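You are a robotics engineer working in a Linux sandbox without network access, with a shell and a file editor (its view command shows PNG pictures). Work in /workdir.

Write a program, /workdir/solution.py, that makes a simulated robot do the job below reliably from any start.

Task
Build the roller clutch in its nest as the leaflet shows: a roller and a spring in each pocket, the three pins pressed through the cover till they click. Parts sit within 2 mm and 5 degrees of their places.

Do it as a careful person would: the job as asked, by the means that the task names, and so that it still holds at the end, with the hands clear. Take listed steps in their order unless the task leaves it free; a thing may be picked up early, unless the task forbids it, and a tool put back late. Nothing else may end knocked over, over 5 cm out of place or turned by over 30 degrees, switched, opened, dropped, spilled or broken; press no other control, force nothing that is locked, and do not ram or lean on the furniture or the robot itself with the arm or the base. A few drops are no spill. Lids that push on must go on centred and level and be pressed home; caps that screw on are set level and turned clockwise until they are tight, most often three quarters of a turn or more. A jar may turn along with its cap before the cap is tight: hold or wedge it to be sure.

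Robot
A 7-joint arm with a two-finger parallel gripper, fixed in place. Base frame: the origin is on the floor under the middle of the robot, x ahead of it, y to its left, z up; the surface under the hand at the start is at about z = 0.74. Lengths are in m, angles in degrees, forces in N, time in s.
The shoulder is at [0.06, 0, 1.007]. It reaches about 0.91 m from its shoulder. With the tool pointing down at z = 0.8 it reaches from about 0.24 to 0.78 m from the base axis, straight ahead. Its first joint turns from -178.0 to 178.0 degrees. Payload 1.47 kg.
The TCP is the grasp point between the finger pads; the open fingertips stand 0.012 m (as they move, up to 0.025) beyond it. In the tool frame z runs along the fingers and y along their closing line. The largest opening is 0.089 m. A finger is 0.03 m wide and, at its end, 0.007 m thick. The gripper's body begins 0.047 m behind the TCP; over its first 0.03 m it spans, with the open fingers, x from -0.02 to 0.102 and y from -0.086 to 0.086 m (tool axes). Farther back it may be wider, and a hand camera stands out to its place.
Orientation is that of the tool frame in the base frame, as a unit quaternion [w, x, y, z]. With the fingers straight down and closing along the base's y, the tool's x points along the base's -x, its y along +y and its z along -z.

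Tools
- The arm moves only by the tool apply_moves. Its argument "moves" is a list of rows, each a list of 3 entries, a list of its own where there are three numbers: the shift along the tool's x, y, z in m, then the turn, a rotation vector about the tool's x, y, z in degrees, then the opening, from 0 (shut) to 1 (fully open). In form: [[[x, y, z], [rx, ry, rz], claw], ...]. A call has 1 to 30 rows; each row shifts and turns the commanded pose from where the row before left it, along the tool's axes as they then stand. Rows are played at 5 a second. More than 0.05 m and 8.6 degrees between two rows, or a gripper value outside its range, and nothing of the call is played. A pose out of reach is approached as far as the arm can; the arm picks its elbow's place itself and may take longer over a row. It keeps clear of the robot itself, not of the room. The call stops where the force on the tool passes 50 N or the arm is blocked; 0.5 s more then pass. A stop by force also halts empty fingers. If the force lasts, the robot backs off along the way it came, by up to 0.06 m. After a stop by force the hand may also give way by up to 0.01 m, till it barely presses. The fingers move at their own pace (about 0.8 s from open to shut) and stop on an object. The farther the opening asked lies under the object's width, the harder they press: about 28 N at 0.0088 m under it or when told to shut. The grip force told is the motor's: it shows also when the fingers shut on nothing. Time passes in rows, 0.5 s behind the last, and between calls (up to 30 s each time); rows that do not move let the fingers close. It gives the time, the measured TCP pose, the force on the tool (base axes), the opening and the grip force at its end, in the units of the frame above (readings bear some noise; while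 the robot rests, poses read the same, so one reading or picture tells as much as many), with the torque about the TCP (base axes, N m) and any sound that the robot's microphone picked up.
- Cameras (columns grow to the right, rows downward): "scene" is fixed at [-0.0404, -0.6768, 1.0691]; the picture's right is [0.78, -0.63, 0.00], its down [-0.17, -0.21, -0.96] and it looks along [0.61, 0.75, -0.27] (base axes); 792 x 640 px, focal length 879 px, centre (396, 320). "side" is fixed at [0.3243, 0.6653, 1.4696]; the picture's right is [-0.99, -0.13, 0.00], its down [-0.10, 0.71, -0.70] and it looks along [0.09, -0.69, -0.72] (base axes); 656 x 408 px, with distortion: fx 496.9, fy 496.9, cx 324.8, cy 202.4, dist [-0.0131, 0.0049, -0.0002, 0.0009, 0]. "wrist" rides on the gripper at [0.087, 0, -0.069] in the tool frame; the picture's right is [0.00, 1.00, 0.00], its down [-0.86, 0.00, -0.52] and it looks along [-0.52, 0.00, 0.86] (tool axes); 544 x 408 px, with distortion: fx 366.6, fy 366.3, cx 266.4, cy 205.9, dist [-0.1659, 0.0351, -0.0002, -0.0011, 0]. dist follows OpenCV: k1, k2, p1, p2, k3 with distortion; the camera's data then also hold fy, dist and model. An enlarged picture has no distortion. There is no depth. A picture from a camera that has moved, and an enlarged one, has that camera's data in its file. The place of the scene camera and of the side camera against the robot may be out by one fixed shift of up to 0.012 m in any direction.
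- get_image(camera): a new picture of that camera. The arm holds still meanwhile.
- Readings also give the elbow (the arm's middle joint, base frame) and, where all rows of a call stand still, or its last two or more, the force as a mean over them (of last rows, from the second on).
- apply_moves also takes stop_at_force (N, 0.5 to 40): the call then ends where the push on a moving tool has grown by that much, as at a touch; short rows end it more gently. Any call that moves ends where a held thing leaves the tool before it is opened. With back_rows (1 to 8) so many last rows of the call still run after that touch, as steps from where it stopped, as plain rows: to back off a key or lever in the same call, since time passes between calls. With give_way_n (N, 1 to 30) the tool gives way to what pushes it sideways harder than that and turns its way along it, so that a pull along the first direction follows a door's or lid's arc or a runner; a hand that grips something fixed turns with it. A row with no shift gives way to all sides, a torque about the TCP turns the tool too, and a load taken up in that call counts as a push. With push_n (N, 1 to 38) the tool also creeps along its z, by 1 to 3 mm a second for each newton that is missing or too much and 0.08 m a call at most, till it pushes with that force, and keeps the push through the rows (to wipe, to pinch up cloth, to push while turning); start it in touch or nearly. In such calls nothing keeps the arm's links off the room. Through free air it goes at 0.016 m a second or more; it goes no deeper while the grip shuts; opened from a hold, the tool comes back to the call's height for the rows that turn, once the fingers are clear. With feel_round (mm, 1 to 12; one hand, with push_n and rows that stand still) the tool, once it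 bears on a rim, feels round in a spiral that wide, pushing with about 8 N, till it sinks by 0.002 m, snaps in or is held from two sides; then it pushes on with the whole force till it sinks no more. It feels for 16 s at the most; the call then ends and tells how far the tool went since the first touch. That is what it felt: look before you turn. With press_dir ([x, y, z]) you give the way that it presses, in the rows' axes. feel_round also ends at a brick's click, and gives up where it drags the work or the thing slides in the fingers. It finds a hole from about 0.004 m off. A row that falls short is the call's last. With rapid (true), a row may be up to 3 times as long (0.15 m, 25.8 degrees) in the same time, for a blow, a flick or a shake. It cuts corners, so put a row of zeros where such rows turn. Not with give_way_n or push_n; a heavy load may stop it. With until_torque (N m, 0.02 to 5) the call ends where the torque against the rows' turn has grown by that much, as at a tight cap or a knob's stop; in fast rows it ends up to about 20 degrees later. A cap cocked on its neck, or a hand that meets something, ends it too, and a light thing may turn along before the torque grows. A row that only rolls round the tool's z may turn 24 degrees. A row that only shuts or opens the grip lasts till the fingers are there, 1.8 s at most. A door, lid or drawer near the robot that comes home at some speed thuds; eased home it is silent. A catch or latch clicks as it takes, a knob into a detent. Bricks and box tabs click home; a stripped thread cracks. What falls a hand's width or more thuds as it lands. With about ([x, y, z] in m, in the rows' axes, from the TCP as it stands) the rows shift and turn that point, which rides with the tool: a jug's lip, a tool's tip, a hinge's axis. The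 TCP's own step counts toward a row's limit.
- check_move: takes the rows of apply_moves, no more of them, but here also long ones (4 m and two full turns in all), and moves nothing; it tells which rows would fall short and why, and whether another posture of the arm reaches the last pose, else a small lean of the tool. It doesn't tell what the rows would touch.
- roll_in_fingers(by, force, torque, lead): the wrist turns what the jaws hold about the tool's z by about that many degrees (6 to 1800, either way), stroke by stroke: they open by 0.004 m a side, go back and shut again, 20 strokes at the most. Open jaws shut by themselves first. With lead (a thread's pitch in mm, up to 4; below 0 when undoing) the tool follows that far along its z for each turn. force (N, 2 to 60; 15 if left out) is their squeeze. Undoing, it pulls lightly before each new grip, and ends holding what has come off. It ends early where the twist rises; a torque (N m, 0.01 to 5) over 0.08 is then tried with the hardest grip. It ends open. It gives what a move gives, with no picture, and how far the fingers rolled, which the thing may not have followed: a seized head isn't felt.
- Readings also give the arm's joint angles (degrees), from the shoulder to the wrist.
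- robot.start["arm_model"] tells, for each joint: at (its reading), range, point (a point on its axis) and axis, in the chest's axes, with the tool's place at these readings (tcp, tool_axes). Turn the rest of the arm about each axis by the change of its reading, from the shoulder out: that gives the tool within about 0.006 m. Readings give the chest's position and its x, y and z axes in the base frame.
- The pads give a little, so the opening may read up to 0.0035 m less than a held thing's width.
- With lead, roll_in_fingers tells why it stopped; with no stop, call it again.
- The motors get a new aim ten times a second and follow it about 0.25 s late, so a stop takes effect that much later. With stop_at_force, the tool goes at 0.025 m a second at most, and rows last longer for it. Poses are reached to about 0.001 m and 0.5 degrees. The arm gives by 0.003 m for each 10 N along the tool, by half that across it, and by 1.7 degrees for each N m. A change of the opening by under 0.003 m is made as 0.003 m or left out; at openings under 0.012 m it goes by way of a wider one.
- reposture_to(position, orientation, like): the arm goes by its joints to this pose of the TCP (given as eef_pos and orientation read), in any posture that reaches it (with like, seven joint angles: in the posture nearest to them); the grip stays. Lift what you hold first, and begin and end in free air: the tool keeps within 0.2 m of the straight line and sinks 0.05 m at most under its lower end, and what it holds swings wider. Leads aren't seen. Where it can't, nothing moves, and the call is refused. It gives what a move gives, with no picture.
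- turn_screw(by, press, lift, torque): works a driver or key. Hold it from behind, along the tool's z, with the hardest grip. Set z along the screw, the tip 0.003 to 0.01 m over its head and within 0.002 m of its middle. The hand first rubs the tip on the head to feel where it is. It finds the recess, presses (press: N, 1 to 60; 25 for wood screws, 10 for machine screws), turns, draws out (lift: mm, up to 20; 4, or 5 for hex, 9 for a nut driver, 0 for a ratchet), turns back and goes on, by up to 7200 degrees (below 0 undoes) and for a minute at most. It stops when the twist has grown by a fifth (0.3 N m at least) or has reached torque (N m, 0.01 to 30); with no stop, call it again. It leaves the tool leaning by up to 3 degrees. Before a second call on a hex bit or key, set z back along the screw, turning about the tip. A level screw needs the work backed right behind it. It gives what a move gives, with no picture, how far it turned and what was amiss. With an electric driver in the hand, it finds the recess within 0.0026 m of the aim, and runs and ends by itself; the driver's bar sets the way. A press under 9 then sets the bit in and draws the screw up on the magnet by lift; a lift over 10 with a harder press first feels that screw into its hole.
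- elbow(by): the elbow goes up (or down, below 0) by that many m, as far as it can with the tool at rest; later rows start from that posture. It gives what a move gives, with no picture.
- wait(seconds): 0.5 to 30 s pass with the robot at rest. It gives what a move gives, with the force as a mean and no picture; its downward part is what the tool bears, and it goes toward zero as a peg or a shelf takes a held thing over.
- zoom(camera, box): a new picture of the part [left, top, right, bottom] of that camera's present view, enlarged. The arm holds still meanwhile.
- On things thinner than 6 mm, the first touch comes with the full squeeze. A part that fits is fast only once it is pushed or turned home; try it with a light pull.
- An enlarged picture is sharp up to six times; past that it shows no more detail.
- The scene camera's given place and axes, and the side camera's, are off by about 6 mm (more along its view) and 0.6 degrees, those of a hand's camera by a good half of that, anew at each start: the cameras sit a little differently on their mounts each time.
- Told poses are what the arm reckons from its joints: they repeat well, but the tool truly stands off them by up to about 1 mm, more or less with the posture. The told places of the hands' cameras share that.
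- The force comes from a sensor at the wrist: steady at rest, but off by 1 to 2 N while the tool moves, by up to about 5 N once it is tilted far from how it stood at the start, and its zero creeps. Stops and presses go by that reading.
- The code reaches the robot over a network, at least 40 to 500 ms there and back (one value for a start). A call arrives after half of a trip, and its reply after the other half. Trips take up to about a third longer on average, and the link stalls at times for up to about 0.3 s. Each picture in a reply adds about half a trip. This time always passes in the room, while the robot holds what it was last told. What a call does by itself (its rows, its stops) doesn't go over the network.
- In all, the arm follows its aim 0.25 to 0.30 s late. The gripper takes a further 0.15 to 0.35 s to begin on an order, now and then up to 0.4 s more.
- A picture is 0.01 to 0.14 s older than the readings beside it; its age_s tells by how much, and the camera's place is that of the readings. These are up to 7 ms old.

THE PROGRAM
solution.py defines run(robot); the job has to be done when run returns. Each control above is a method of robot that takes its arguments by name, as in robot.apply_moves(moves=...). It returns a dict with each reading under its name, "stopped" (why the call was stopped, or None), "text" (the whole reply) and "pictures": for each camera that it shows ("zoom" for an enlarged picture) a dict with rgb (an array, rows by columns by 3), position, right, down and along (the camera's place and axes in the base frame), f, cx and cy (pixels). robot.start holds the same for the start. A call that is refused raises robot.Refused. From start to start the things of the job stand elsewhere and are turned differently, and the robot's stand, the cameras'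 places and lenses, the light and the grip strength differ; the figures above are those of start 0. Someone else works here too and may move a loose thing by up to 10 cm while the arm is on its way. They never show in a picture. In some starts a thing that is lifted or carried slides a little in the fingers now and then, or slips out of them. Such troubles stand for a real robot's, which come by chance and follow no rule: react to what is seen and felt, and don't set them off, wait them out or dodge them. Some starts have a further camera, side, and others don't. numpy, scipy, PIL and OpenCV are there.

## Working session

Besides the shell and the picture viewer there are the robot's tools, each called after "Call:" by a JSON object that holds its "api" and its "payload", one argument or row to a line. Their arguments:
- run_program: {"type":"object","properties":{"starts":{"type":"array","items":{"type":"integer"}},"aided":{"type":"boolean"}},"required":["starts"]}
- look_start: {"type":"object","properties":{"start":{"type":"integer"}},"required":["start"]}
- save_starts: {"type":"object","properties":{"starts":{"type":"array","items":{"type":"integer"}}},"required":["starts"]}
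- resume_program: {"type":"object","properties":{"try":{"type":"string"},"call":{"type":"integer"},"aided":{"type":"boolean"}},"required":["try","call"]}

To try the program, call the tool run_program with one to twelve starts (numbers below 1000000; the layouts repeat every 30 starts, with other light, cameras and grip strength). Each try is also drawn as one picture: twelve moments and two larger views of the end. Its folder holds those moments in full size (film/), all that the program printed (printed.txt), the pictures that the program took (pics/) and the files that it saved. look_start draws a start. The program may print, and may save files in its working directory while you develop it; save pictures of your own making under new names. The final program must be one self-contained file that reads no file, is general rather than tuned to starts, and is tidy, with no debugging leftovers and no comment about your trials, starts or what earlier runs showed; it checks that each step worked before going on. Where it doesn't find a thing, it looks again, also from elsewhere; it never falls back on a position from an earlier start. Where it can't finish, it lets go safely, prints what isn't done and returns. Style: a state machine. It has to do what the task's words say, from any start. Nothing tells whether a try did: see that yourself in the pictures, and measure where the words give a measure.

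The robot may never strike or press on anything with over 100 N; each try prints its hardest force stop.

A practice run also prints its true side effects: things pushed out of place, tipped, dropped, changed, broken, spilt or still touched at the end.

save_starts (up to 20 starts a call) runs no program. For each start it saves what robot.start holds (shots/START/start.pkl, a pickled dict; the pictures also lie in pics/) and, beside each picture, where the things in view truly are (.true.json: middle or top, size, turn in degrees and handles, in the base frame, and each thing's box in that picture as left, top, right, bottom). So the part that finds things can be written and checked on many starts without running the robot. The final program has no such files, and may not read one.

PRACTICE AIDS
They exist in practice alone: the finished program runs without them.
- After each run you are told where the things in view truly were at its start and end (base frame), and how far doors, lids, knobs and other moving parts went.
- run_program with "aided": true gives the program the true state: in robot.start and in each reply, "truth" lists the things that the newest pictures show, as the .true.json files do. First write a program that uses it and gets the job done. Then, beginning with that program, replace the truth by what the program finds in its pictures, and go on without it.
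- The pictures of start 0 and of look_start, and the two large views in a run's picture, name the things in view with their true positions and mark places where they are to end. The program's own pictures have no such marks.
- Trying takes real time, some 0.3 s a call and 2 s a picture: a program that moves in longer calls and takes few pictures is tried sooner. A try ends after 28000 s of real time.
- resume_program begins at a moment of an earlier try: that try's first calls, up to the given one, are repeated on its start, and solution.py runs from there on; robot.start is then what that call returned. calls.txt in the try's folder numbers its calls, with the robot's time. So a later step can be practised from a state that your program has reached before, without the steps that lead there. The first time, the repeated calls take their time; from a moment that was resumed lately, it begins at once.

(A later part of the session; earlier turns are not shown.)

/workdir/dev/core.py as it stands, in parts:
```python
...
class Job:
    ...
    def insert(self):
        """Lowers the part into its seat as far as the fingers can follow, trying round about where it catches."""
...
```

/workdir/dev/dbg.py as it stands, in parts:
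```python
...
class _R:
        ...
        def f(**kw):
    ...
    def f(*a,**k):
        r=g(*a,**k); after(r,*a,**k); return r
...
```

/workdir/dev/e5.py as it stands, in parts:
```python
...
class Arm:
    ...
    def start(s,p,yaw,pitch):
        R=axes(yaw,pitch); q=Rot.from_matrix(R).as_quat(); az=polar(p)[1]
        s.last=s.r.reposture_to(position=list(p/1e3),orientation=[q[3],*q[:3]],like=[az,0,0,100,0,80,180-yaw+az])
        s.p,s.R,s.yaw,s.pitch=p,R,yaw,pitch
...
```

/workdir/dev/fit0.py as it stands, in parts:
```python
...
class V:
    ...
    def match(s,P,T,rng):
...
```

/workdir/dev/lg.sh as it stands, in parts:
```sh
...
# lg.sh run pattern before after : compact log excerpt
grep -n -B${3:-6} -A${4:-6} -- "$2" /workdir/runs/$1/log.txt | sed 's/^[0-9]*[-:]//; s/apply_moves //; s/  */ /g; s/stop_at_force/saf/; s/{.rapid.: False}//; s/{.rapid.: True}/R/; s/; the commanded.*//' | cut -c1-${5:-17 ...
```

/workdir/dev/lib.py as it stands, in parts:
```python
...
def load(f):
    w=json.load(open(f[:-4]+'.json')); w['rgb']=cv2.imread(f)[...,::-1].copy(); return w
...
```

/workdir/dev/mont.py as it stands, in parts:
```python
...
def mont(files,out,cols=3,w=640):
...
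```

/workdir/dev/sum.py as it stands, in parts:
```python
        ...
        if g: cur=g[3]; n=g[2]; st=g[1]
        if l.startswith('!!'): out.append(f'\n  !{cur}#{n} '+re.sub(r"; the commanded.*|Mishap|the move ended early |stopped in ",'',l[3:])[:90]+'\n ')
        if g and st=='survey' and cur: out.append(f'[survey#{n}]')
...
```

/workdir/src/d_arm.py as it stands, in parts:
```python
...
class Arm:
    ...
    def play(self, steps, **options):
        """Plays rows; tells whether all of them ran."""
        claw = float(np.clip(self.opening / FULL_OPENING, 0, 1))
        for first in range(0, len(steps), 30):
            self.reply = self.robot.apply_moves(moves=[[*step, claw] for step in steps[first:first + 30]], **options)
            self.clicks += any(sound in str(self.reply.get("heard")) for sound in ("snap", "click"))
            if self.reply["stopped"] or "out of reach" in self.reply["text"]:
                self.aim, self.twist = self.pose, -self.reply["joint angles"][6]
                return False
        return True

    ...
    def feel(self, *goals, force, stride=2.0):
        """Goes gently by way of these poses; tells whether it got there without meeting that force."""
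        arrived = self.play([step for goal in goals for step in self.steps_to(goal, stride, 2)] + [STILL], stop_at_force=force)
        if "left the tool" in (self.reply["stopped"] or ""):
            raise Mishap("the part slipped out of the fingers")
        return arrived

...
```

```bash
cd /workdir; f() { sed 's/apply_moves //; s/  */ /g; s/stop_at_force/saf/; s/{.rapid.: False}//; s/{.rapid.: True}/R/; s/; the commanded.*//; s/ J\[[^]]*\]//; s/stopped in row/row/; s/: the force on.*//' | cut -c1-130; }; for r in 013_start3 013_start2; do echo == $r; grep -B7 -A22 '^press.*pin1[56]' runs/$r/log.txt | f | awk '/^check/{skip=1} /^--/{skip=0} !skip'; done
```

```text
== 013_start3
 #697 t950.7 n3  p[585.2 162.9 96.69] e[0.07 0.28 0.38] w12.0 F[0.2, 0.4, 0.6] 
 #698 t954.2 n18 {'saf': 5} p[585.7 163.6 83.59] e[0.6 1.06 6.83] w12.0 F[3.2, 1.1, 1.3] row 15
 #699 t955.4 n3 {} p[585.7 163.6 83.59] e[-0.48 -0.14 -0. ] w12.0 F[3.1, 1.0, 1.1] 
 #700 t956.6 n3 {} p[585.9 163.6 83.59] e[-0.76 -0.27 -0.01] w12.0 F[1.0, 0.7, 1.3] 
 #701 t958.2 n3 {} p[585.9 163.6 83.59] e[-0.76 -0.27 -0.01] w18.9 F[0.1, 0.4, 0.9] 
 #702 t959.2 n2  p[585.8 163.2 103.99] e[-0.85 -0.73 0.49] w18.9 F[0.1, 0.3, 0.5] 
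 reached 39.8 tried 6
press #702 pin15
 #703 t961.0 n3 {} p[585.9 163.3 103.99] e[-0.38 -0.34 0.3 ] w0.0 F[0.0, 0.3, 0.5] 
 #704 t962.0 n2  p[586.1 163.3 103.99] e[-0.22 -0.43 0.3 ] w0.0 F[0.1, 0.3, 0.4] 
 #705 t964.0 n7 {'saf': 4} p[585.9 163.6 89.69] e[-0.39 -0.13 1.88] w0.0 F[-0.5, 0.2, 3.1] 
 #706 t965.2 n3 {} p[586.3 163.9 89.59] e[0.01 0.17 3.28] w0.0 F[-1.5, -0.3, 5.9] 
 #707 t966.4 n3 {} p[586.3 164. 89.49] e[0.01 0.27 4.68] w0.0 F[-1.2, -0.1, 7.1] 
 #708 t967.6 n3 {} p[586.4 164.2 88.69] e[0.11 0.47 5.38] w0.0 F[-2.2, -0.5, 9.7] 
 #709 t968.8 n3 {} p[586.7 164.3 88.29] e[0.41 0.57 6.48] w0.0 F[-3.0, -0.8, 11.3] 
 #710 t970.0 n3 {} p[587.2 164.3 88.09] e[0.91 0.57 7.78] w0.0 F[-3.8, -1.2, 13.1] 
 #711 t971.2 n3 {} p[587.4 164.3 87.99] e[1.11 0.57 9.18] w0.0 F[-5.0, -1.4, 15.5] 
 #712 t972.5 n3 {} p[587.2 164.3 87.59] e[ 0.91 0.57 10.28] w0.0 F[-4.4, -1.3, 16.2] 
 #713 t973.7 n3 {} p[586.6 164.1 84.09] e[0.31 0.37 8.28] w0.0 F[-4.7, -1.2, 14.0] 
 NOTE 713 {'heard': 'snap'}
 #714 t974.7 n2  p[586. 163.6 114.39] e[-0.31 -0.15 0.58] w0.0 F[0.2, 0.3, 0.9] 
 proud 0.2 clicks 1
--
 #727 t992.0 n3  p[522.3 112. 95.49] e[-0.48 -0.36 -0.15] w12.0 F[0.4, 0.1, 0.5] 
 #728 t995.4 n18 {'saf': 5} p[523.2 112.8 83.39] e[0.43 0.45 7.21] w12.0 F[1.9, 1.1, 0.8] row 14
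 #729 t996.6 n3 {} p[523.1 112.7 83.29] e[-0.56 -0.38 -0.1 ] w12.0 F[2.8, 1.0, 0.0] 
 #730 t997.9 n3 {} p[523.2 112.8 83.39] e[-0.94 -0.46 0.01] w12.0 F[1.0, 0.4, 0.8] 
 #731 t999.5 n3 {} p[523.3 112.8 83.39] e[-0.84 -0.46 0.01] w18.9 F[0.1, 0.5, 0.4] 
 #732 t1000.5 n2  p[523.6 112.6 103.59] e[-0.53 -0.7 0.01] w18.9 F[0.0, 0.0, 0.4] 
 reached 40.2 tried 0
press #732 pin16
 #733 t1002.0 n3 {} p[523.7 112.6 103.69] e[-0.22 -0.42 0.1 ] w0.0 F[0.2, 0.3, 0.6] 
 #734 t1003.1 n2  p[521.5 112.4 103.79] e[-0.71 0.06 0.19] w0.0 F[-0.1, 0.3, 0.7] 
 #735 t1005.3 n7 {'saf': 4} p[522.5 112.9 89.99] e[0.25 0.6 2.11] w0.0 F[0.1, 0.0, 1.0] row 7
 #736 t1006.5 n3 {} p[522.7 113.1 89.89] e[0.21 0.21 1.4 ] w0.0 F[-0.1, 0.6, 2.9] 
 #737 t1007.7 n3 {} p[523. 113.6 89.69] e[0.51 0.72 2.7 ] w0.0 F[-1.4, 0.2, 6.2] 
 #738 t1009.0 n3 {} p[523.4 113.7 89.29] e[0.92 0.83 3.8 ] w0.0 F[-1.4, -0.1, 7.9] 
 #739 t1010.2 n3 {} p[523.6 113.8 88.89] e[1.12 0.94 4.9 ] w0.0 F[-2.0, 0.1, 9.8] 
 #740 t1011.4 n3 {} p[523.7 113.9 88.59] e[1.23 1.05 6.1 ] w0.0 F[-2.9, -0.2, 11.4] 
 #741 t1012.6 n3 {} p[523.9 113.7 88.49] e[1.43 0.86 7.5 ] w0.0 F[-4.0, 0.2, 13.6] 
 #742 t1013.8 n3 {} p[524.3 113.8 88.49] e[1.84 0.97 9. ] w0.0 F[-5.4, -1.0, 17.0] 
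 #743 t1015.0 n3 {} p[524.3 113.9 88.39] e[ 1.84 1.08 10.4 ] w0.0 F[-5.3, -0.9, 18.9] 
 #744 t1016.2 n3 {} p[524.6 113.7 88.29] e[ 2.15 0.89 11.8 ] w0.0 F[-6.7, -0.4, 22.4] 
 #745 t1017.4 n3 {} p[524.8 113.8 88.29] e[ 2.35 0.99 13.3 ] w0.0 F[-7.9, -1.7, 24.3] 
 #746 t1018.6 n3 {} p[524.9 114. 88.09] e[ 2.46 1.2 14.6 ] w0.0 F[-8.9, -2.0, 26.4] 
 #747 t1019.8 n3 {} p[525. 114.1 88.09] e[ 2.56 1.31 16.1 ] w0.0 F[-11.0, -2.6, 30.3] 
 #748 t1021.0 n3 {} p[525. 113.9 87.99] e[ 2.57 1.12 17.5 ] w0.0 F[-10.6, -1.2, 31.3] 
 #749 t1022.2 n3 {} p[525. 114.1 87.89] e[ 2.57 1.33 18.9 ] w0.0 F[-12.2, -2.8, 35.2] 
 #750 t1023.5 n3  p[522.1 112.1 113.89] e[-0.16 -0.21 -0. ] w0.0 F[0.3, 0.3, 0.7] 
 proud 4.0 clicks 1
== 013_start2
 #532 t895.3 n2  p[586.6 213.7 98.37] e[0.23 0.05 1.7 ] w12.1 F[0.1, -0.1, 0.2] 
 #533 t896.8 n3  p[585.2 215.1 97.77] e[-0.5 0.36 1.07] w12.1 F[0.1, -0.1, 0.3] 
 #534 t900.0 n18 {'saf': 5} p[586. 214.2 85.67] e[ 0.34 -0.57 8.48] w12.1 F[1.7, -0.1, -2.9] row 12
 #535 t901.5 n3 {} p[586.3 214.4 87.27] e[-0.15 0.17 1.6 ] w12.1 F[0.5, -0.2, -2.7] 
 #536 t903.4 n3 {} p[586.1 214.6 88.37] e[-0.35 0.37 2.7 ] w18.9 F[0.1, -0.1, 0.4] 
 #537 t904.6 n2  p[586.1 214.5 106.77] e[-0.36 0.32 3.2 ] w18.9 F[0.1, 0.0, 0.3] 
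 reached 41.5 tried 3
press #537 pin15
 #538 t906.5 n3 {} p[586.1 214.6 106.87] e[-0.22 0.29 0.58] w0.0 F[0.1, 0.1, 0.3] 
 #539 t907.8 n2  p[586.1 214.6 106.77] e[-0.12 0.25 0.48] w0.0 F[-0.1, 0.0, 0.3] 
 #540 t910.4 n8 {'saf': 4} p[586.8 215.2 90.07] e[0.52 0.78 2.19] w0.0 F[-0.1, -0.1, 0.9] row 8
 #541 t911.8 n3 {} p[586.9 215.1 89.97] e[ 0.1 -0.1 1.4] w0.0 F[-0.2, -0.5, 2.7] 
 #542 t913.3 n3 {} p[587.1 215.1 89.77] e[ 0.3 -0.1 2.7] w0.0 F[-1.1, -1.0, 5.9] 
 #543 t914.8 n3 {} p[587.4 215.1 89.57] e[ 0.59 -0.11 4. ] w0.0 F[-1.6, -1.0, 7.0] 
 #544 t916.2 n3 {} p[587.8 215.2 89.27] e[ 0.99 -0.01 5.2 ] w0.0 F[-2.4, -1.5, 8.9] 
 #545 t917.7 n3 {} p[587.3 215.1 88.47] e[ 0.49 -0.11 5.9 ] w0.0 F[-2.3, -1.8, 10.0] 
 #546 t919.1 n3 {} p[588. 215.3 88.47] e[1.19 0.09 7.4 ] w0.0 F[-3.8, -2.2, 12.8] 
 #547 t920.6 n3 {} p[587.8 215.3 88.27] e[0.98 0.09 8.7 ] w0.0 F[-3.7, -2.5, 13.5] 
 #548 t922.1 n3 {} p[587.9 215. 87.87] e[ 1.08 -0.21 9.8 ] w0.0 F[-5.0, -3.2, 16.6] 
 #549 t923.5 n3 {} p[587.9 214.9 87.57] e[ 1.08 -0.32 11. ] w0.0 F[-5.7, -3.6, 18.7] 
 #550 t925.0 n3 {} p[586.7 214.6 83.47] e[-0.12 -0.62 8.4 ] w0.0 F[-6.6, -2.9, 15.5] 
 NOTE 550 {'heard': 'snap'}
 #551 t926.3 n2  p[586.4 214.4 114.87] e[ 0.16 -0.01 1. ] w0.0 F[0.3, 0.2, 0.3] 
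 proud -0.4 clicks 1
--
 #640 t1082.8 n2  p[522.1 163.8 96.27] e[0.52 0.09 0.1 ] w12.1 F[0.1, -0.2, 0.2] 
 #641 t1084.3 n3  p[520.4 162.5 96.07] e[ 0.25 -0.08 -0.14] w12.1 F[0.0, -0.2, 0.2] 
 #642 t1087.5 n18 {'saf': 5} p[520.4 162.7 85.67] e[0.32 0.09 9.02] w12.1 F[1.8, 0.3, -3.2] row 12
 #643 t1089.0 n3 {} p[520.9 162.8 86.47] e[ 0.02 -0.08 0.8 ] w12.1 F[-0.4, -0.2, -3.1] 
 #644 t1090.9 n3 {} p[520.4 162.8 87.87] e[-0.48 -0.08 2.2 ] w18.9 F[0.2, -0.3, 0.2] 
 #645 t1092.1 n2  p[520.9 162.9 105.47] e[0.03 0.06 1.9 ] w18.9 F[0.1, -0.4, 0.1] 
 reached 42.0 tried 9
press #645 pin16
 #646 t1094.2 n3 {} p[520.9 162.8 105.37] e[ 0.02 -0.06 0.38] w0.0 F[0.1, -0.3, 0.1] 
 #647 t1095.5 n2  p[520.7 162.9 105.27] e[-0.5 0.09 0.28] w0.0 F[0.1, -0.3, 0.3] 
 #648 t1097.7 n7 {'saf': 4} p[522.1 163.2 90.07] e[0.98 0.45 2.17] w0.0 F[0.7, 0.5, 3.1] 
 #649 t1099.2 n3 {} p[522.4 163.3 89.77] e[1.27 0.55 3.37] w0.0 F[0.2, 0.1, 4.5] 
 #650 t1100.7 n3 {} p[522.4 163.6 89.17] e[1.27 0.85 4.27] w0.0 F[-0.5, 0.2, 7.2] 
 #651 t1102.1 n3 {} p[522.5 163.6 89.07] e[1.37 0.85 5.67] w0.0 F[-0.9, -0.1, 8.2] 
 #652 t1103.6 n3 {} p[522.7 163.6 88.07] e[1.57 0.85 6.17] w0.0 F[-2.0, -0.4, 10.8] 
 #653 t1105.1 n3 {} p[523. 163.7 87.87] e[1.87 0.95 7.47] w0.0 F[-2.7, -0.8, 11.9] 
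 #654 t1106.5 n3 {} p[522.8 163.7 85.17] e[1.67 0.95 6.27] w0.0 F[-2.2, -0.6, 10.0] 
 NOTE 654 {'heard': 'snap'}
 #655 t1107.8 n2  p[520.5 163.1 114.77] e[-0.7 0.31 0.87] w0.0 F[-0.2, -0.4, 0.1] 
 proud 1.3 clicks 2
```

View /workdir/start0/pics/000_scene.png

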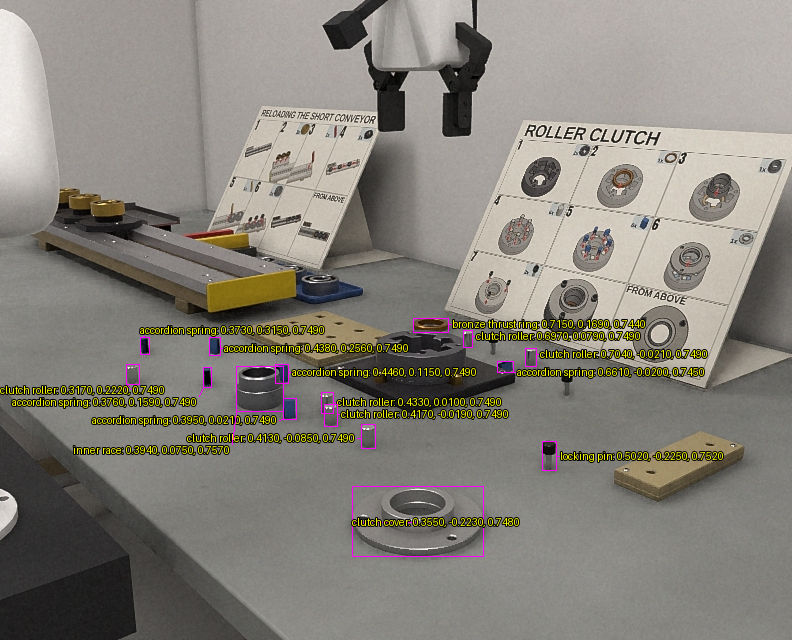

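```bash
cd /workdir; cat > dev/f.sh <<'E'
#!/bin/sh
sed 's/apply_moves //; s/  */ /g; s/stop_at_force/saf/; s/{.rapid.: False}//; s/{.rapid.: True}/R/; s/; the commanded.*//; s/stopped in row/row/; s/: the force on.*//' | if [ "$1" = J ]; then cat; else sed 's/ J\[[^]]*\]//'; fi | cut -c1-${2:-150}
E
chmod +x dev/f.sh; for r in 012_start3 013_start1 013_start11; do echo == $r; grep -B9 'left the tool;' runs/$r/log.txt | grep -v '^!!' | dev/f.sh; done; grep -l 'left the tool' runs/*/log.txt; echo; awk '/^approach #38[0-9]/{f=1} f' runs/013_start1/log.txt | head -40 | dev/f.sh J 170
```

```text
== 012_start3
 #63 t69.2 n12 R p[ 384.3 -118.6 95.29] e[-0.42 -0.45 2.04] w26.4 F[-0.2, -0.1, 0.1] 
 #65 t70.5 n3 R p[ 405.3 -126.4 87.59] e[ 0.19 -0.84 2.23] w26.4 F[-0.2, 0.4, 0.1] 
 inspect ring [ 424.25 -132.67 4.44] y0.0 t0 s0.47 foot 0.44 moved [ 0.5 -0.32 0.47]
 grasp fit [ 424.25 -132.67 26.02] tw0 pitch0.0 c0.00 o58
pick #66 ring0
 #67 t72.3 n5 R p[ 424.3 -133.4 36.49] e[ 0.03 -0.77 2.63] w58.4 F[0.0, 0.2, 0.2] 
 #68 t74.0 n5 {'saf': 4} p[ 424.2 -132.7 28.39] e[-0.03 -0.83 2.33] w58.4 F[-0.1, 0.4, 0.3] 
 #69 t75.8 n3 {} p[ 424.5 -132.5 29.09] e[ 0.27 -0.63 3.03] w47.2 F[-1.0, 0.6, 2.6] 
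carry #69 ring0
 #70 t76.7 n14  p[ 423.4 -132.7 88.69] e[-124.74 -247.61 -76. ] w36.5 F[-0.5, 0.2, -0.2] row 3: the held thing left the tool
== 013_start1
 #141 t187.8 n11 R p[295.1 204.4 73.51] e[-0.21 -0.36 -0.57] w25.9 F[0.2, -0.5, 0.0] 
 #143 t190.2 n7 R p[329.6 233.1 59.21] e[ 0.13 -0.25 -0.35] w25.9 F[0.2, -0.3, -0.4] 
 inspect roller [347.34 249.76 10.78] y-0.0 t0 s0.78 foot 1.28 moved [-0.2 1.2 1.1]
 grasp fit [341.59 244.94 38.72] tw-1 pitch0.0 c0.00 o22
pick #144 roller3
 #145 t192.7 n7 R p[341.6 245.1 48.31] e[-0.02 0.13 -0.21] w22.1 F[0.3, -0.3, -0.3] 
 #146 t194.7 n6 {'saf': 4} p[341.9 244.5 39.21] e[ 0.36 -0.45 0.47] w22.1 F[-0.5, -0.4, 0.0] 
 #147 t196.6 n3 {} p[341.9 244.5 39.31] e[ 0.36 -0.45 0.57] w12.0 F[-0.2, -0.6, 0.2] 
carry #147 roller3
 #148 t199.6 n16  p[512.3 159.5 111.61] e[-21.73 19.98 16.28] w0.0 F[0.1, -0.7, -0.2] row 11: the held thing left the tool
== 013_start11
 #122 t160.1 n7 R p[434.7 311.5 48.86] e[-0.46 -0.3 0.29] w22.4 F[-0.5, -0.1, -0.1] 
 #123 t162.1 n6 {'saf': 4} p[435.4 311.8 38.66] e[ 0.3 -0.04 -0.03] w22.4 F[-0.3, -0.3, -0.1] 
 #124 t164.0 n3 {} p[435.3 311.8 38.56] e[ 0.2 -0.04 -0.13] w11.9 F[-0.2, -0.1, 0.1] 
carry #124 roller2
 #125 t167.4 n13  p[568.6 258.1 94.56] e[ 0.64 -0.2 0.04] w11.9 F[-0.3, 0.1, -0.3] 
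 housing d[ 0.06 -0.32 0.14] yaw-0.01 s0.74
 held exp[-7.7 0.01 38.54] dfoot[ 0.31 0.06 -0.96] dmid[ 0.28 0.05 -0.96] rot[-0.05 0.19 0. ] s0.62
insert #127 roller2
 #128 t169.5 n3  p[567.8 257.9 84.86] e[-0.22 -0.04 -0.18] w11.9 F[-0.2, 0.2, -0.4] 
 #129 t172.3 n14 {'saf': 5} p[568.3 258. 71.86] e[0.26 0.04 1.69] w0.0 F[-0.3, -0.1, 0.0] row 12: the held thing left the tool
--
 #167 t221.7 n12 R p[465.1 31.5 74.36] e[ 0.62 -0.86 0.1 ] w25.9 F[-0.1, -0.1, 0.2] 
 #169 t224.3 n7 R p[509. 39.8 60.06] e[ 0.64 -0.37 0.37] w25.9 F[-0.2, 0.0, 0.1] 
 inspect roller [531.92 43.73 9.98] y0.0 t0 s0.66 foot 0.48 moved [ 0.31 -0.5 0.15]
 grasp fit [539.31 45.03 38.72] tw5 pitch0.0 c0.02 o22
pick #170 roller2
 #171 t226.9 n7 R p[539.8 44.6 48.66] e[ 0.49 -0.42 0.13] w22.0 F[-0.3, 0.0, -0.2] 
 #172 t228.9 n6 {'saf': 4} p[539.7 44.8 38.56] e[ 0.43 -0.22 -0.12] w22.0 F[-0.3, 0.2, 0.0] 
 #173 t230.8 n3 {} p[539.7 44.7 38.56] e[ 0.43 -0.32 -0.12] w11.9 F[-0.4, 0.1, 0.4] 
carry #173 roller2
 #174 t233.3 n18  p[562.7 135.1 111.06] e[ -5.34 -123.08 16.53] w0.0 F[-0.1, 0.1, 0.2] row 8: the held thing left the tool
runs/012_start3/log.txt
runs/013_start1/log.txt
runs/013_start11/log.txt

approach #389 roller7
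 #390 t559.0 elbow n0 {'by': 0.3} p[424.1 220.7 53.21] e[-0.19 0.79 -0.18] w18.7 F[0.3, -0.6, -0.5] J[153, -17, -123, 137, -26, 35, 18] 
 #391 t562.5 n8 R p[344.4 172.1 44.81] e[-0.27 0.08 -0.15] w25.9 F[0.1, -0.6, -0.6] J[144, 26, -94, 162, 142, 18, -114] 
 #393 t564.9 n7 R p[383.4 195. 40.21] e[ 0.29 -0.23 0.43] w25.9 F[0.3, -0.2, -0.3] J[124, 25, -78, 154, 140, 18, -114] 
 inspect roller [423.8 219.91 6.24] y-157.3 t90 s0.57 foot 0.2 moved [-0.33 -0.11 -0.03]
 grasp erect [406.21 208.64 26.31] tw2 pitch63.0 c1.63 o22
pick #394 roller7
 #395 t567.3 n8 R p[407.4 207.7 70.11] e[ 1.16 -0.95 28.62] w22.1 F[-0.1, -0.7, -1.2] J[126, 29, -82, 164, 175, 49, -145] 
 NOTE 395 {'out of reach, approached as far as the arm can': 'row 6 (row 6: joint 5 at its end (1 is at the shoulder); short by 0.028 m and 0.0 degrees)'}
!! pick Mishap('the arm fell short')
recover #395 roller7
 #396 t569.0 n3 {} p[407.3 207.8 70.11] e[-0.1 0.1 0. ] w30.0 F[0.0, -0.6, -0.7] J[126, 30, -82, 164, 175, 49, -145] 
 #397 t571.0 n6 {} p[408.4 207.5 240.31] e[ 1. -0.21 0.34] w30.0 F[0.4, -1.0, -1.0] J[172, 47, -131, 162, 131, 22, -104] 
 #398 t572.0 elbow n0 {'by': 0.3} p[408. 207.4 239.81] e[ 0.6 -0.31 -0.16] w30.0 F[0.2, -0.3, -0.5] J[174, 45, -132, 162, 132, 21, -106] 
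survey #398 roller7
 #399 t573.5 n1 {} p[407.9 207.3 239.81] e[-0.1 -0.1 -0.22] w25.9 F[0.1, -0.6, -0.2] J[173, 46, -132, 162, 132, 21, -105] 
 #400 t575.9 n8 R p[ 327.4 -152.4 258.41] e[-1.12 -0.47 -0.83] w25.9 F[0.1, -0.1, 0.0] J[122, 44, -157, 147, 18, 67, -16] 
 #403 t578.0 n4 R p[368.9 -9.7 259.41] e[0.58 0.85 0.11] w25.9 F[0.3, -0.7, -0.2] J[138, 47, -149, 146, 25, 70, -23] 
 #406 t580.0 n4 R p[338. 133.3 259.71] e[-0.25 0.08 0.41] w25.9 F[0.2, -0.7, -0.5] J[154, 53, -142, 146, 34, 75, -31] 
 #409 t582.0 n4 R p[294.3 199.1 259.51] e[ 49.18 -47.69 0.21] w25.9 F[0.0, -0.1, -0.6] J[175, 50, -146, 146, 29, 72, -27] 
 NOTE 409 {'out of reach, approached as far as the arm can': "row 2 (row 2: the arm would meet the robot's body; short by 0.068 m and 13.0 degrees)"}
!! survey Mishap('the arm fell short')
recover #409 roller7
 #410 t583.5 n3 {} p[294.4 199.1 259.61] e[0.1 0. 0.1] w34.1 F[-0.1, 0.1, -0.5] J[175, 50, -146, 146, 30, 72, -28] 
 #411 t584.5 elbow n0 {'by': 0.3} p[294.5 199.1 259.61] e[0.2 0. 0.1] w34.1 F[0.0, -0.1, -0.6] J[175, 50, -146, 146, 30, 72, -28] 
survey #411 roller7
 #412 t586.6 n7 R p[ 378.2 -126.1 259.51] e[-1.21 0.26 0.29] w25.9 F[0.1, -0.1, -0.5] J[122, 38, -150, 142, 21, 65, -18] 
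 #415 t588.7 n4 R p[403. 20.3 259.71] e[0.07 0.43 0.44] w25.9 F[0.3, -0.8, -0.6] J[138, 41, -143, 142, 27, 67, -24] 
 #418 t590.7 n4 R p[362.5 162.8 258.91] e[-0.14 0.33 -0.38] w25.9 F[0.1, 0.0, -0.2] J[154, 47, -137, 141, 34, 71, -29] 
 #421 t592.7 n4 R p[296.1 247.7 258.81] e[ 30. -27.14 -0.45] w25.9 F[0.0, -0.1, -0.3] J[175, 45, -139, 142, 31, 70, -27] 
 NOTE 421 {'out of reach, approached as far as the arm can': "row 2 (row 2: the arm would meet the robot's body; short by 0.04 m and 7.0 degrees)"}
!! survey Mishap('the arm fell short')
recover #421 roller7
 #422 t594.4 n3 {} p[296.4 247.4 258.81] e[ 0.3 -0.3 0. ] w34.1 F[0.0, -0.2, -0.3] J[175, 45, -139, 142, 32, 70, -27] 
 #423 t595.4 elbow n0 {'by': 0.3} p[296.5 247.4 258.81] e[ 0.4 -0.3 0. ] w34.1 F[0.0, -0.1, -0.2] J[175, 45, -139, 142, 32, 70, -27] 
survey #423 roller7
 #424 t597.9 n9 R p[ 279.2 -172.1 259.61] e[0.34 0.17 0.38] w25.9 F[-0.1, -0.5, -0.1] J[129, 48, -170, 151, 8, 68, -8] 
 #427 t600.0 n4 R p[336.2 -37.2 259.31] e[0.24 0.36 0.01] w25.9 F[-0.2, -0.3, -0.1] J[140, 52, -156, 151, 21, 72, -21] 
 #430 t602.3 n4 R p[316. 107. 259.51] e[-0.97 -0.37 0.25] w25.9 F[-0.3, -0.5, 0.0] J[165, 55, -152, 151, 25, 74, -24] 
 #433 t604.0 n4 R p[282.3 166. 259.21] e[ 55.23 -56.8 -0.08] w25.9 F[0.3, -0.5, -0.3] J[175, 56, -150, 150, 28, 76, -27] 
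```

```bash
cd /workdir; ls runs/013_start11/film | head -20; python3 - <<'E'
import glob,re
for d in sorted(glob.glob('runs/01[23]*')):
    L=open(d+'/calls.txt').read().splitlines()
    print(d,len(L),sum('zoom' in l for l in L),L[-1][:100])
E
ls -l --time-style=full-iso runs/013_start*/log.txt runs/013_start*/solution.py runs/012_start*/log.txt runs/012_start*/solution.py | awk '{print $7,$9}'; head -5 runs/013_start3/calls.txt | cut -c1-200; nproc; free -m
```

```text
00_0s.png
01_37s.png
02_59s.png
03_110s.png
04_142s.png
05_201s.png
06_263s.png
07_366s.png
08_455s.png
09_627s.png
10_734s.png
11_851s.png
runs/012_start0 528 160 528 797.5 s apply_moves
runs/012_start3 601 161 601 865.2 s apply_moves
runs/013_start1 471 194 471 639.7 s elbow
runs/013_start11 555 142 555 850.8 s apply_moves
runs/013_start2 1052 229 1052 1807.9 s apply_moves
runs/013_start3 997 238 997 1381.8 s apply_moves
01:34:50.230053153 runs/012_start0/log.txt
01:16:58.035637363 runs/012_start0/solution.py
01:36:25.555312160 runs/012_start3/log.txt
01:17:00.312007569 runs/012_start3/solution.py
02:09:41.095226908 runs/013_start1/log.txt
01:55:47.616643178 runs/013_start1/solution.py
02:16:11.627210224 runs/013_start11/log.txt
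01:55:51.544531194 runs/013_start11/solution.py
02:58:01.637988919 runs/013_start2/log.txt
01:55:49.544017303 runs/013_start2/solution.py
02:41:40.901160268 runs/013_start3/log.txt
01:55:50.610229528 runs/013_start3/solution.py
1 3.0 s apply_moves
2 3.1 s zoom
3 3.2 s zoom
4 3.4 s zoom
5 5.2 s apply_moves
2
               total        used        free      shared  buff/cache   available
Mem:            3984         295        3765          13          96        3689
Swap:              0           0           0
```

```bash
cd /workdir; python3 - <<'E'
import re,pickle,glob,numpy as np
np.set_printoptions(precision=3,suppress=True,linewidth=200)
s=pickle.load(open(sorted(glob.glob('shots/*/start.pkl'))[0],'rb'))
print({k:v for k,v in s.items() if k not in('pictures','text','arm_model')})
m=s['arm_model']; print(m)
for d in ['013_start1','013_start3']:
    last=None
    print(d)
    st=''
    for l in open(f'runs/{d}/log.txt'):
        if not l.startswith('   #'):
            if re.match(r'\w+ #',l): st=l.split()[0]
            continue
        g=re.match(r'   #(\d+) t\S+ (\w+).*?p\[(.*?)\].*J\[(.*?)\]',l)
        J=np.array(eval(g[4]))
        if int(g[1])>395: break
        if last is None or abs(J-last)[:3].max()>45 or g[2]=='elbow':
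            print(' ',g[1],st,g[2][:5],[int(float(x)) for x in g[3].split()],J.tolist()); last=J
E
```

```text
{'stopped': None, 'clock': 0.0, 'eef_pos': [0.5334, -0.0214, 1.0267], 'orientation': [0.0, 0.001, 1.0, -0.001], 'ft_force': [0.0, 0.0, 0.0], 'ft_torque': [0.0, 0.0, 0.0], 'grip_width': 0.0887, 'gripper_force': 0.0, 'joint angles': [-107.7, -51.6, 73.4, 104.1, 48.8, 93.7, 141.0], 'elbow': [0.175, 0.1948, 1.2009], 'chest position': [-0.0001, -0.0001, 1.007], 'chest axes': [[1.0, -0.0004, 0.0], [0.0004, 1.0, 0.0], [0.0, 0.0, 1.0]]}
{'at': [-107.69, -51.64, 73.44, 104.13, 48.78, 93.71, 141.0], 'range': [[-175.0, 175.0], [-116.0, 118.0], [-175.0, 175.0], [-3.0, 181.0], [-175.0, 175.0], [-95.0, 178.0], [-175.0, 175.0]], 'point': [[0.06, 0.0, 0.0], [0.06, 0.0, 0.0], [0.1298, 0.2189, 0.1818], [0.1749, 0.1947, 0.1936], [0.4746, 0.027, 0.2668], [0.4746, 0.027, 0.2668], [0.5336, -0.021, 0.1698]], 'axis': [[0.0, 0.0, 1.0], [0.9527, -0.3039, 0.0], [0.2383, 0.747, 0.6206], [0.4523, 0.4801, -0.7516], [0.7752, -0.6283, 0.0652], [0.6297, 0.7768, -0.0015], [-0.0006, -0.0015, -1.0]], 'slides': [False, False, False, False, False, False, False], 'tcp': [0.5335, -0.0212, 0.02], 'tool_axes': [[-1.0, 0.0006, 0.0006], [0.0006, 1.0, -0.0015], [-0.0006, -0.0015, -1.0]]}
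013_start1
  1 find_housing apply [540, 0, 250] [12, -10, -12, 128, -3, 45, 2]
  13 calibrate apply [563, 48, 92] [-76, 66, 80, 119, -47, 51, -57]
  15 calibrate elbow [563, 49, 92] [-44, 23, 42, 121, 21, 41, -104]
  26 survey apply [328, -151, 258] [-30, -41, 0, 148, 0, 63, 0]
  35 survey apply [244, 246, 258] [19, -46, 26, 147, 21, 68, -20]
  38 survey elbow [244, 246, 258] [35, -42, 14, 148, 11, 65, -10]
  51 survey apply [673, -175, 240] [-6, 16, -10, 103, 4, 36, -2]
  141 approach apply [295, 204, 73] [0, -17, 43, 159, 21, 35, -14]
  163 survey elbow [266, 274, 259] [42, -33, 9, 143, 6, 61, -5]
  176 survey apply [718, -143, 241] [3, 23, -18, 93, 11, 40, -6]
  223 approach apply [391, 124, 56] [89, -31, -92, 170, -7, -7, -58]
  231 recover elbow [428, 185, 240] [48, -35, -30, 159, 89, 20, -122]
  232 survey apply [279, -172, 257] [-52, -48, 10, 151, 9, 68, -9]
  241 survey apply [226, 222, 259] [8, -58, 31, 150, 31, 77, -30]
  244 survey elbow [226, 222, 259] [33, -49, 15, 151, 13, 69, -13]
  254 survey apply [467, -191, 249] [-14, -15, -10, 134, -4, 44, 3]
  282 approach apply [358, 159, 57] [46, 1, -19, 179, -1, -35, 1]
  286 pick apply [421, 194, 41] [45, 50, -15, 160, 1, -92, 13]
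  295 approach apply [381, 169, 75] [32, -3, -4, 150, 0, 34, -1]
  360 approach apply [367, 85, 57] [63, -15, -64, 161, -134, 5, 113]
  366 approach apply [436, 111, 55] [117, -21, -103, 142, -35, 37, 55]
  390 approach elbow [424, 220, 53] [153, -17, -123, 137, -26, 35, 18]
  395 pick apply [407, 207, 70] [126, 29, -82, 164, 175, 49, -145]
013_start3
  1 find_housing apply [540, 0, 249] [8, -9, -7, 128, -2, 45, 1]
  13 calibrate apply [560, 49, 89] [-76, 65, 79, 120, -45, 50, -58]
  15 calibrate elbow [560, 49, 90] [-30, 20, 27, 121, 31, 43, -111]
  26 survey apply [328, -152, 258] [-21, -40, -6, 148, -5, 64, 5]
  35 survey apply [244, 246, 259] [27, -43, 20, 147, 16, 66, -15]
  50 survey apply [674, -175, 241] [-13, 16, -2, 102, 1, 37, 0]
  161 check apply [516, 149, 85] [36, 9, -15, 135, -28, 26, 76]
  168 pick apply [702, 331, 50] [22, 55, 7, 65, -6, 49, 0]
  177 approach apply [372, 288, 74] [26, 6, 15, 137, -3, 35, 4]
  201 approach apply [716, 216, 58] [14, 56, 7, 59, -6, 64, -48]
  221 approach apply [493, -57, 72] [-19, 8, 11, 135, -2, 36, -115]
  378 approach apply [479, 253, 72] [30, 16, 0, 123, 0, 39, 60]
```

```bash
cd /workdir; python3 - <<'E'
import re,glob,numpy as np,collections
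D=collections.defaultdict(list)
for d in sorted(glob.glob('runs/013*')):
    for g in re.finditer(r'pocket ([a-z]+)\d+ (\d) r(\S+) t(\S+) y(\S+) s(\S+) b(\S+) l(\S+)',open(d+'/log.txt').read()):
        D[g[1],g[2],d[-3:]].append([float(x) for x in g.groups()[2:]])
for k in sorted(D):
    a=np.array(D[k]); print(k,len(a),' '.join(f'{n}[{a[:,i].min():.2f},{a[:,i].max():.2f}]' for i,n in enumerate('r t y s b l'.split())))
E
ls runs/013_start2/pics | sed -n '1,3p;$p'; ls runs/013_start2/pics | wc -l; grep -n '^check' runs/013_start2/log.txt | tr '\n' ' '
```

```text
('roller', '0', 'rt1') 6 r[28.20,31.90] t[-1.50,11.70] y[0.00,0.00] s[0.17,0.22] b[0.03,0.08] l[-1.07,-0.39]
('roller', '0', 'rt2') 6 r[28.60,32.40] t[-1.40,11.70] y[0.00,0.00] s[0.16,0.23] b[0.05,0.11] l[-1.29,-0.30]
('roller', '0', 'rt3') 6 r[27.70,32.00] t[-1.40,11.70] y[0.00,0.00] s[0.19,0.24] b[0.01,0.07] l[-1.36,-0.25]
('roller', '0', 't11') 6 r[27.90,31.90] t[-1.50,10.90] y[-0.00,-0.00] s[0.17,0.24] b[0.03,0.08] l[-1.18,-0.42]
('roller', '1', 'rt1') 5 r[30.10,30.80] t[-0.40,0.40] y[-0.00,-0.00] s[0.68,0.77] b[-0.04,-0.02] l[-0.09,0.37]
('roller', '1', 'rt2') 18 r[29.60,31.00] t[-0.30,1.70] y[-0.00,-0.00] s[0.78,0.85] b[-0.04,-0.01] l[-0.04,0.57]
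('roller', '1', 'rt3') 18 r[29.50,30.90] t[-0.50,0.90] y[-0.00,-0.00] s[0.78,0.85] b[-0.04,-0.01] l[-0.18,0.58]
('spring', '0', 'rt1') 6 r[29.50,30.10] t[12.20,12.70] y[-0.80,5.20] s[0.24,0.31] b[0.06,0.09] l[-1.11,-0.42]
('spring', '0', 'rt2') 12 r[29.40,31.30] t[9.50,12.70] y[-1.00,6.20] s[0.24,0.36] b[0.05,0.10] l[-1.15,-0.30]
('spring', '0', 'rt3') 12 r[29.40,30.10] t[9.80,12.70] y[-0.60,5.30] s[0.25,0.34] b[0.00,0.07] l[-1.36,-0.24]
('spring', '0', 't11') 6 r[29.50,30.20] t[12.20,12.70] y[-0.70,5.10] s[0.25,0.31] b[0.05,0.07] l[-1.04,-0.27]
('spring', '1', 'rt2') 12 r[30.20,31.00] t[10.30,11.30] y[-1.70,1.30] s[0.46,0.56] b[0.80,0.83] l[-0.02,0.40]
('spring', '1', 'rt3') 12 r[30.20,31.00] t[10.20,11.30] y[-1.70,1.40] s[0.51,0.56] b[0.80,0.82] l[0.05,0.47]
000_scene.json
000_scene.png
000_side.json
981_zoom.png
464
61:check #82 ring0 91:check #104 race1 144:check #149 roller2 173:check #170 roller3 202:check #191 roller4 235:check #216 roller5 282:check #252 roller6 312:check #274 roller7 404:check #349 spring8 434:check #371 spring9 483:check #410 spring10 513:check #432 spring11 543:check #454 spring12 573:check #476 spring13 616:check #511 cover14 665:check #551 pin15 785:check #655 pin16 
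```

```bash
cd /workdir; ls runs/013_start2/pics | grep -E '^(10[5-9]|27[5-9]|47[7-9]|48[0-1]|51[2-4]|55[2-4]|65[6-8])_.*png' | tr '\n' ' '; cat dev/mont.py dev/lib.py; cd runs/013_start2/pics; rm -f /workdir/pics/a.png; python3 /workdir/dev/mont.py /workdir/pics/a.png 3 520 106_zoom.png 276_zoom.png 478_zoom.png 479_zoom.png 513_zoom.png 657_zoom.png; python3 -c "
import cv2;print(cv2.imread('478_zoom.png').shape)"
```

```text
107_zoom.png 275_zoom.png 512_zoom.png 552_zoom.png 554_zoom.png import sys,cv2,numpy as np
def mont(files,out,cols=3,w=640):
    ims=[]
    for f in files:
        im=cv2.imread(f) if isinstance(f,str) else f
        s=w/im.shape[1]
        im=cv2.resize(im,(w,int(im.shape[0]*s)),interpolation=cv2.INTER_AREA if s<1 else cv2.INTER_CUBIC)
        if isinstance(f,str): cv2.putText(im,f.split('/')[-1][:-4],(4,14),0,0.45,(0,255,255),1)
        ims.append(im)
    h=max(i.shape[0] for i in ims)
    ims=[np.pad(i,((0,h-i.shape[0]),(0,0),(0,0))) for i in ims]
    while len(ims)%cols: ims.append(np.zeros_like(ims[0]))
    cv2.imwrite(out,np.vstack([np.hstack(ims[i:i+cols]) for i in range(0,len(ims),cols)]))
if __name__=='__main__':
    mont(sys.argv[4:],sys.argv[1],int(sys.argv[2]),int(sys.argv[3]))
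import json,glob,cv2,numpy as np,pickle
def load(f):
    w=json.load(open(f[:-4]+'.json')); w['rgb']=cv2.imread(f)[...,::-1].copy(); return w
NAMES={'clutch roller':'roller','accordion spring':'spring','bronze thrust ring':'ring','inner race':'race','clutch cover':'cover','locking pin':'pin'}
def truth(s):
    T={}
    for f in glob.glob(f'/workdir/shots/{s%30}/pics/*.true.json'):
        for t in json.load(open(f))['things']:
            if t['name'] in NAMES: T[tuple(t['centre'])]=(NAMES[t['name']],np.array(t['centre'])*1e3-[0,0,740],t['yaw'],t['tilt'])
    return list(T.values())
def draw(v,shape,pose,im=None,col=(0,0,255)):
    im=v.rgb[...,::-1].copy() if im is None else im
    for u in v.trace(shape,pose)[1]: cv2.circle(im,tuple(np.int32(u*16)),14,col,-1,cv2.LINE_AA,4)
    return im
np.set_printoptions(precision=2,suppress=True,linewidth=150)[ WARN:0@0.008] global loadsave.cpp:275 findDecoder imread_('106_zoom.png'): can't open/read file: check file path/integrity
Traceback (most recent call last):
  File "/workdir/dev/mont.py", line 15, in <module>
    mont(sys.argv[4:],sys.argv[1],int(sys.argv[2]),int(sys.argv[3]))
    ~~~~^^^^^^^^^^^^^^^^^^^^^^^^^^^^^^^^^^^^^^^^^^^^^^^^^^^^^^^^^^^^
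  File "/workdir/dev/mont.py", line 6, in mont
    s=w/im.shape[1]
        ^^^^^^^^
AttributeError: 'NoneType' object has no attribute 'shape'
[ WARN:0@0.008] global loadsave.cpp:275 findDecoder imread_('478_zoom.png'): can't open/read file: check file path/integrity
Traceback (most recent call last):
  File "<string>", line 2, in <module>
    import cv2;print(cv2.imread('478_zoom.png').shape)
                     ^^^^^^^^^^^^^^^^^^^^^^^^^^^^^^^^
AttributeError: 'NoneType' object has no attribute 'shape'
```

View /workdir/pics/a.png

```text
The path /workdir/pics/a.png does not exist. Please provide a valid path.
```

```bash
cd /workdir; ls runs/013_start2/pics | grep png | tr '\n' ' ' | sed 's/_zoom.png//g' | cut -c1-1200; echo; grep zoom runs/013_start2/calls.txt | awk '{printf $1" "}' | cut -c1-700
```

```text
000_scene.png 000_side.png 000_wrist.png 002 003 004 007 009 012 015 018 021 024 026 034 035 038 039 041 042 045 046 048 049 052 053 055 056 059 060 062 063 066 067 069 070 073 074 077 079 086 088 1018 1024 1026 102 1031 1032 104 1069 1075 1077 107 1082 1083 113 115 129 130 131 132 133 134 135 136 137 138 139 140 141 144 146 152 153 180 181 183 185 191 192 203 204 207 209 214 215 227 228 230 232 238 239 254 255 258 260 266 273 275 280 281 293 294 296 298 304 305 317 318 319 320 321 322 323 324 325 326 327 328 329 330 332 334 340 346 349 354 360 363 368 374 376 382 383 397 398 400 402 407 408 420 421 423 425 427 429 435 441 443 448 449 461 462 464 466 471 472 484 485 487 489 494 495 507 508 510 512 517 518 530 531 532 533 534 535 536 537 538 539 540 541 542 543 545 547 552 554 566 568 570 575 576 607 609 612 617 618 655 661 663 668 669 715 717 719 724 725 762 768 770 776 777 814 820 822 827 828 865 871 873 878 879 916 922 924 929 930 967 973 975 980 981 

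2 3 4 6 8 10 13 15 18 20 22 28 29 31 32 34 35 37 38 40 41 43 44 46 47 49 50 52 53 55 56 58 59 61 62 64 66 71 73 84 86 88 93 95 106 107 108 109 110 111 112 113 114 115 116 117 118 120 122 127 128 151 152 154 156 161 162 172 173 175 177 182 183 193 194 196 198 203 204 218 219 222 224 229 235 237 242 243 254 255 257 259 264 265 276 277 278 279 280 281 282 283 284 285 286 287 288 289 291 293 298 304 306 311 317 319 324 330 332 337 338 351 352 354 356 361 362 373 374 376 378 380 382 387 393 395 400 401 412 413 415 417 422 423 434 435 437 439 444 445 456 457 459 461 466 467 478 479 480 481 482 483 484 485 486 487 488 489 490 491 493 495 500 502 513 515 517 522 523 553 555 557 562 563 599 605 607 6
```

```bash
cd /workdir; cat >> dev/lib.py <<'E'
def pics(run):
    """call number -> picture file"""
    d=glob.glob(f'/workdir/runs/{run}')[0]
    calls=[int(l.split()[0]) for l in open(d+'/calls.txt') if l.split()[-1]=='zoom']
    files=sorted(glob.glob(d+'/pics/*_zoom.png'),key=lambda f:int(f.split('/')[-1].split('_')[0]))
    return dict(zip(calls,files))
E
cat > dev/show.py <<'E'
import sys,os; sys.path.insert(0,'/workdir/dev')
from lib import *; from mont import mont
run,cols,w=sys.argv[1],int(sys.argv[2]),int(sys.argv[3]); P=pics(run); fs=[]
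for a in sys.argv[4:]:
    n=min(k for k in P if k>=int(a)); im=cv2.imread(P[n]); cv2.putText(im,str(n),(4,24),0,0.8,(0,255,255),2); fs.append(im)
if os.path.exists('/workdir/pics/a.png'): os.remove('/workdir/pics/a.png')
mont(fs,'/workdir/pics/a.png',cols,w); print(fs[0].shape)
E
python3 dev/show.py 013_start2 3 520 106 276 478 479 513 657
```

```text
(410, 544, 3)
```

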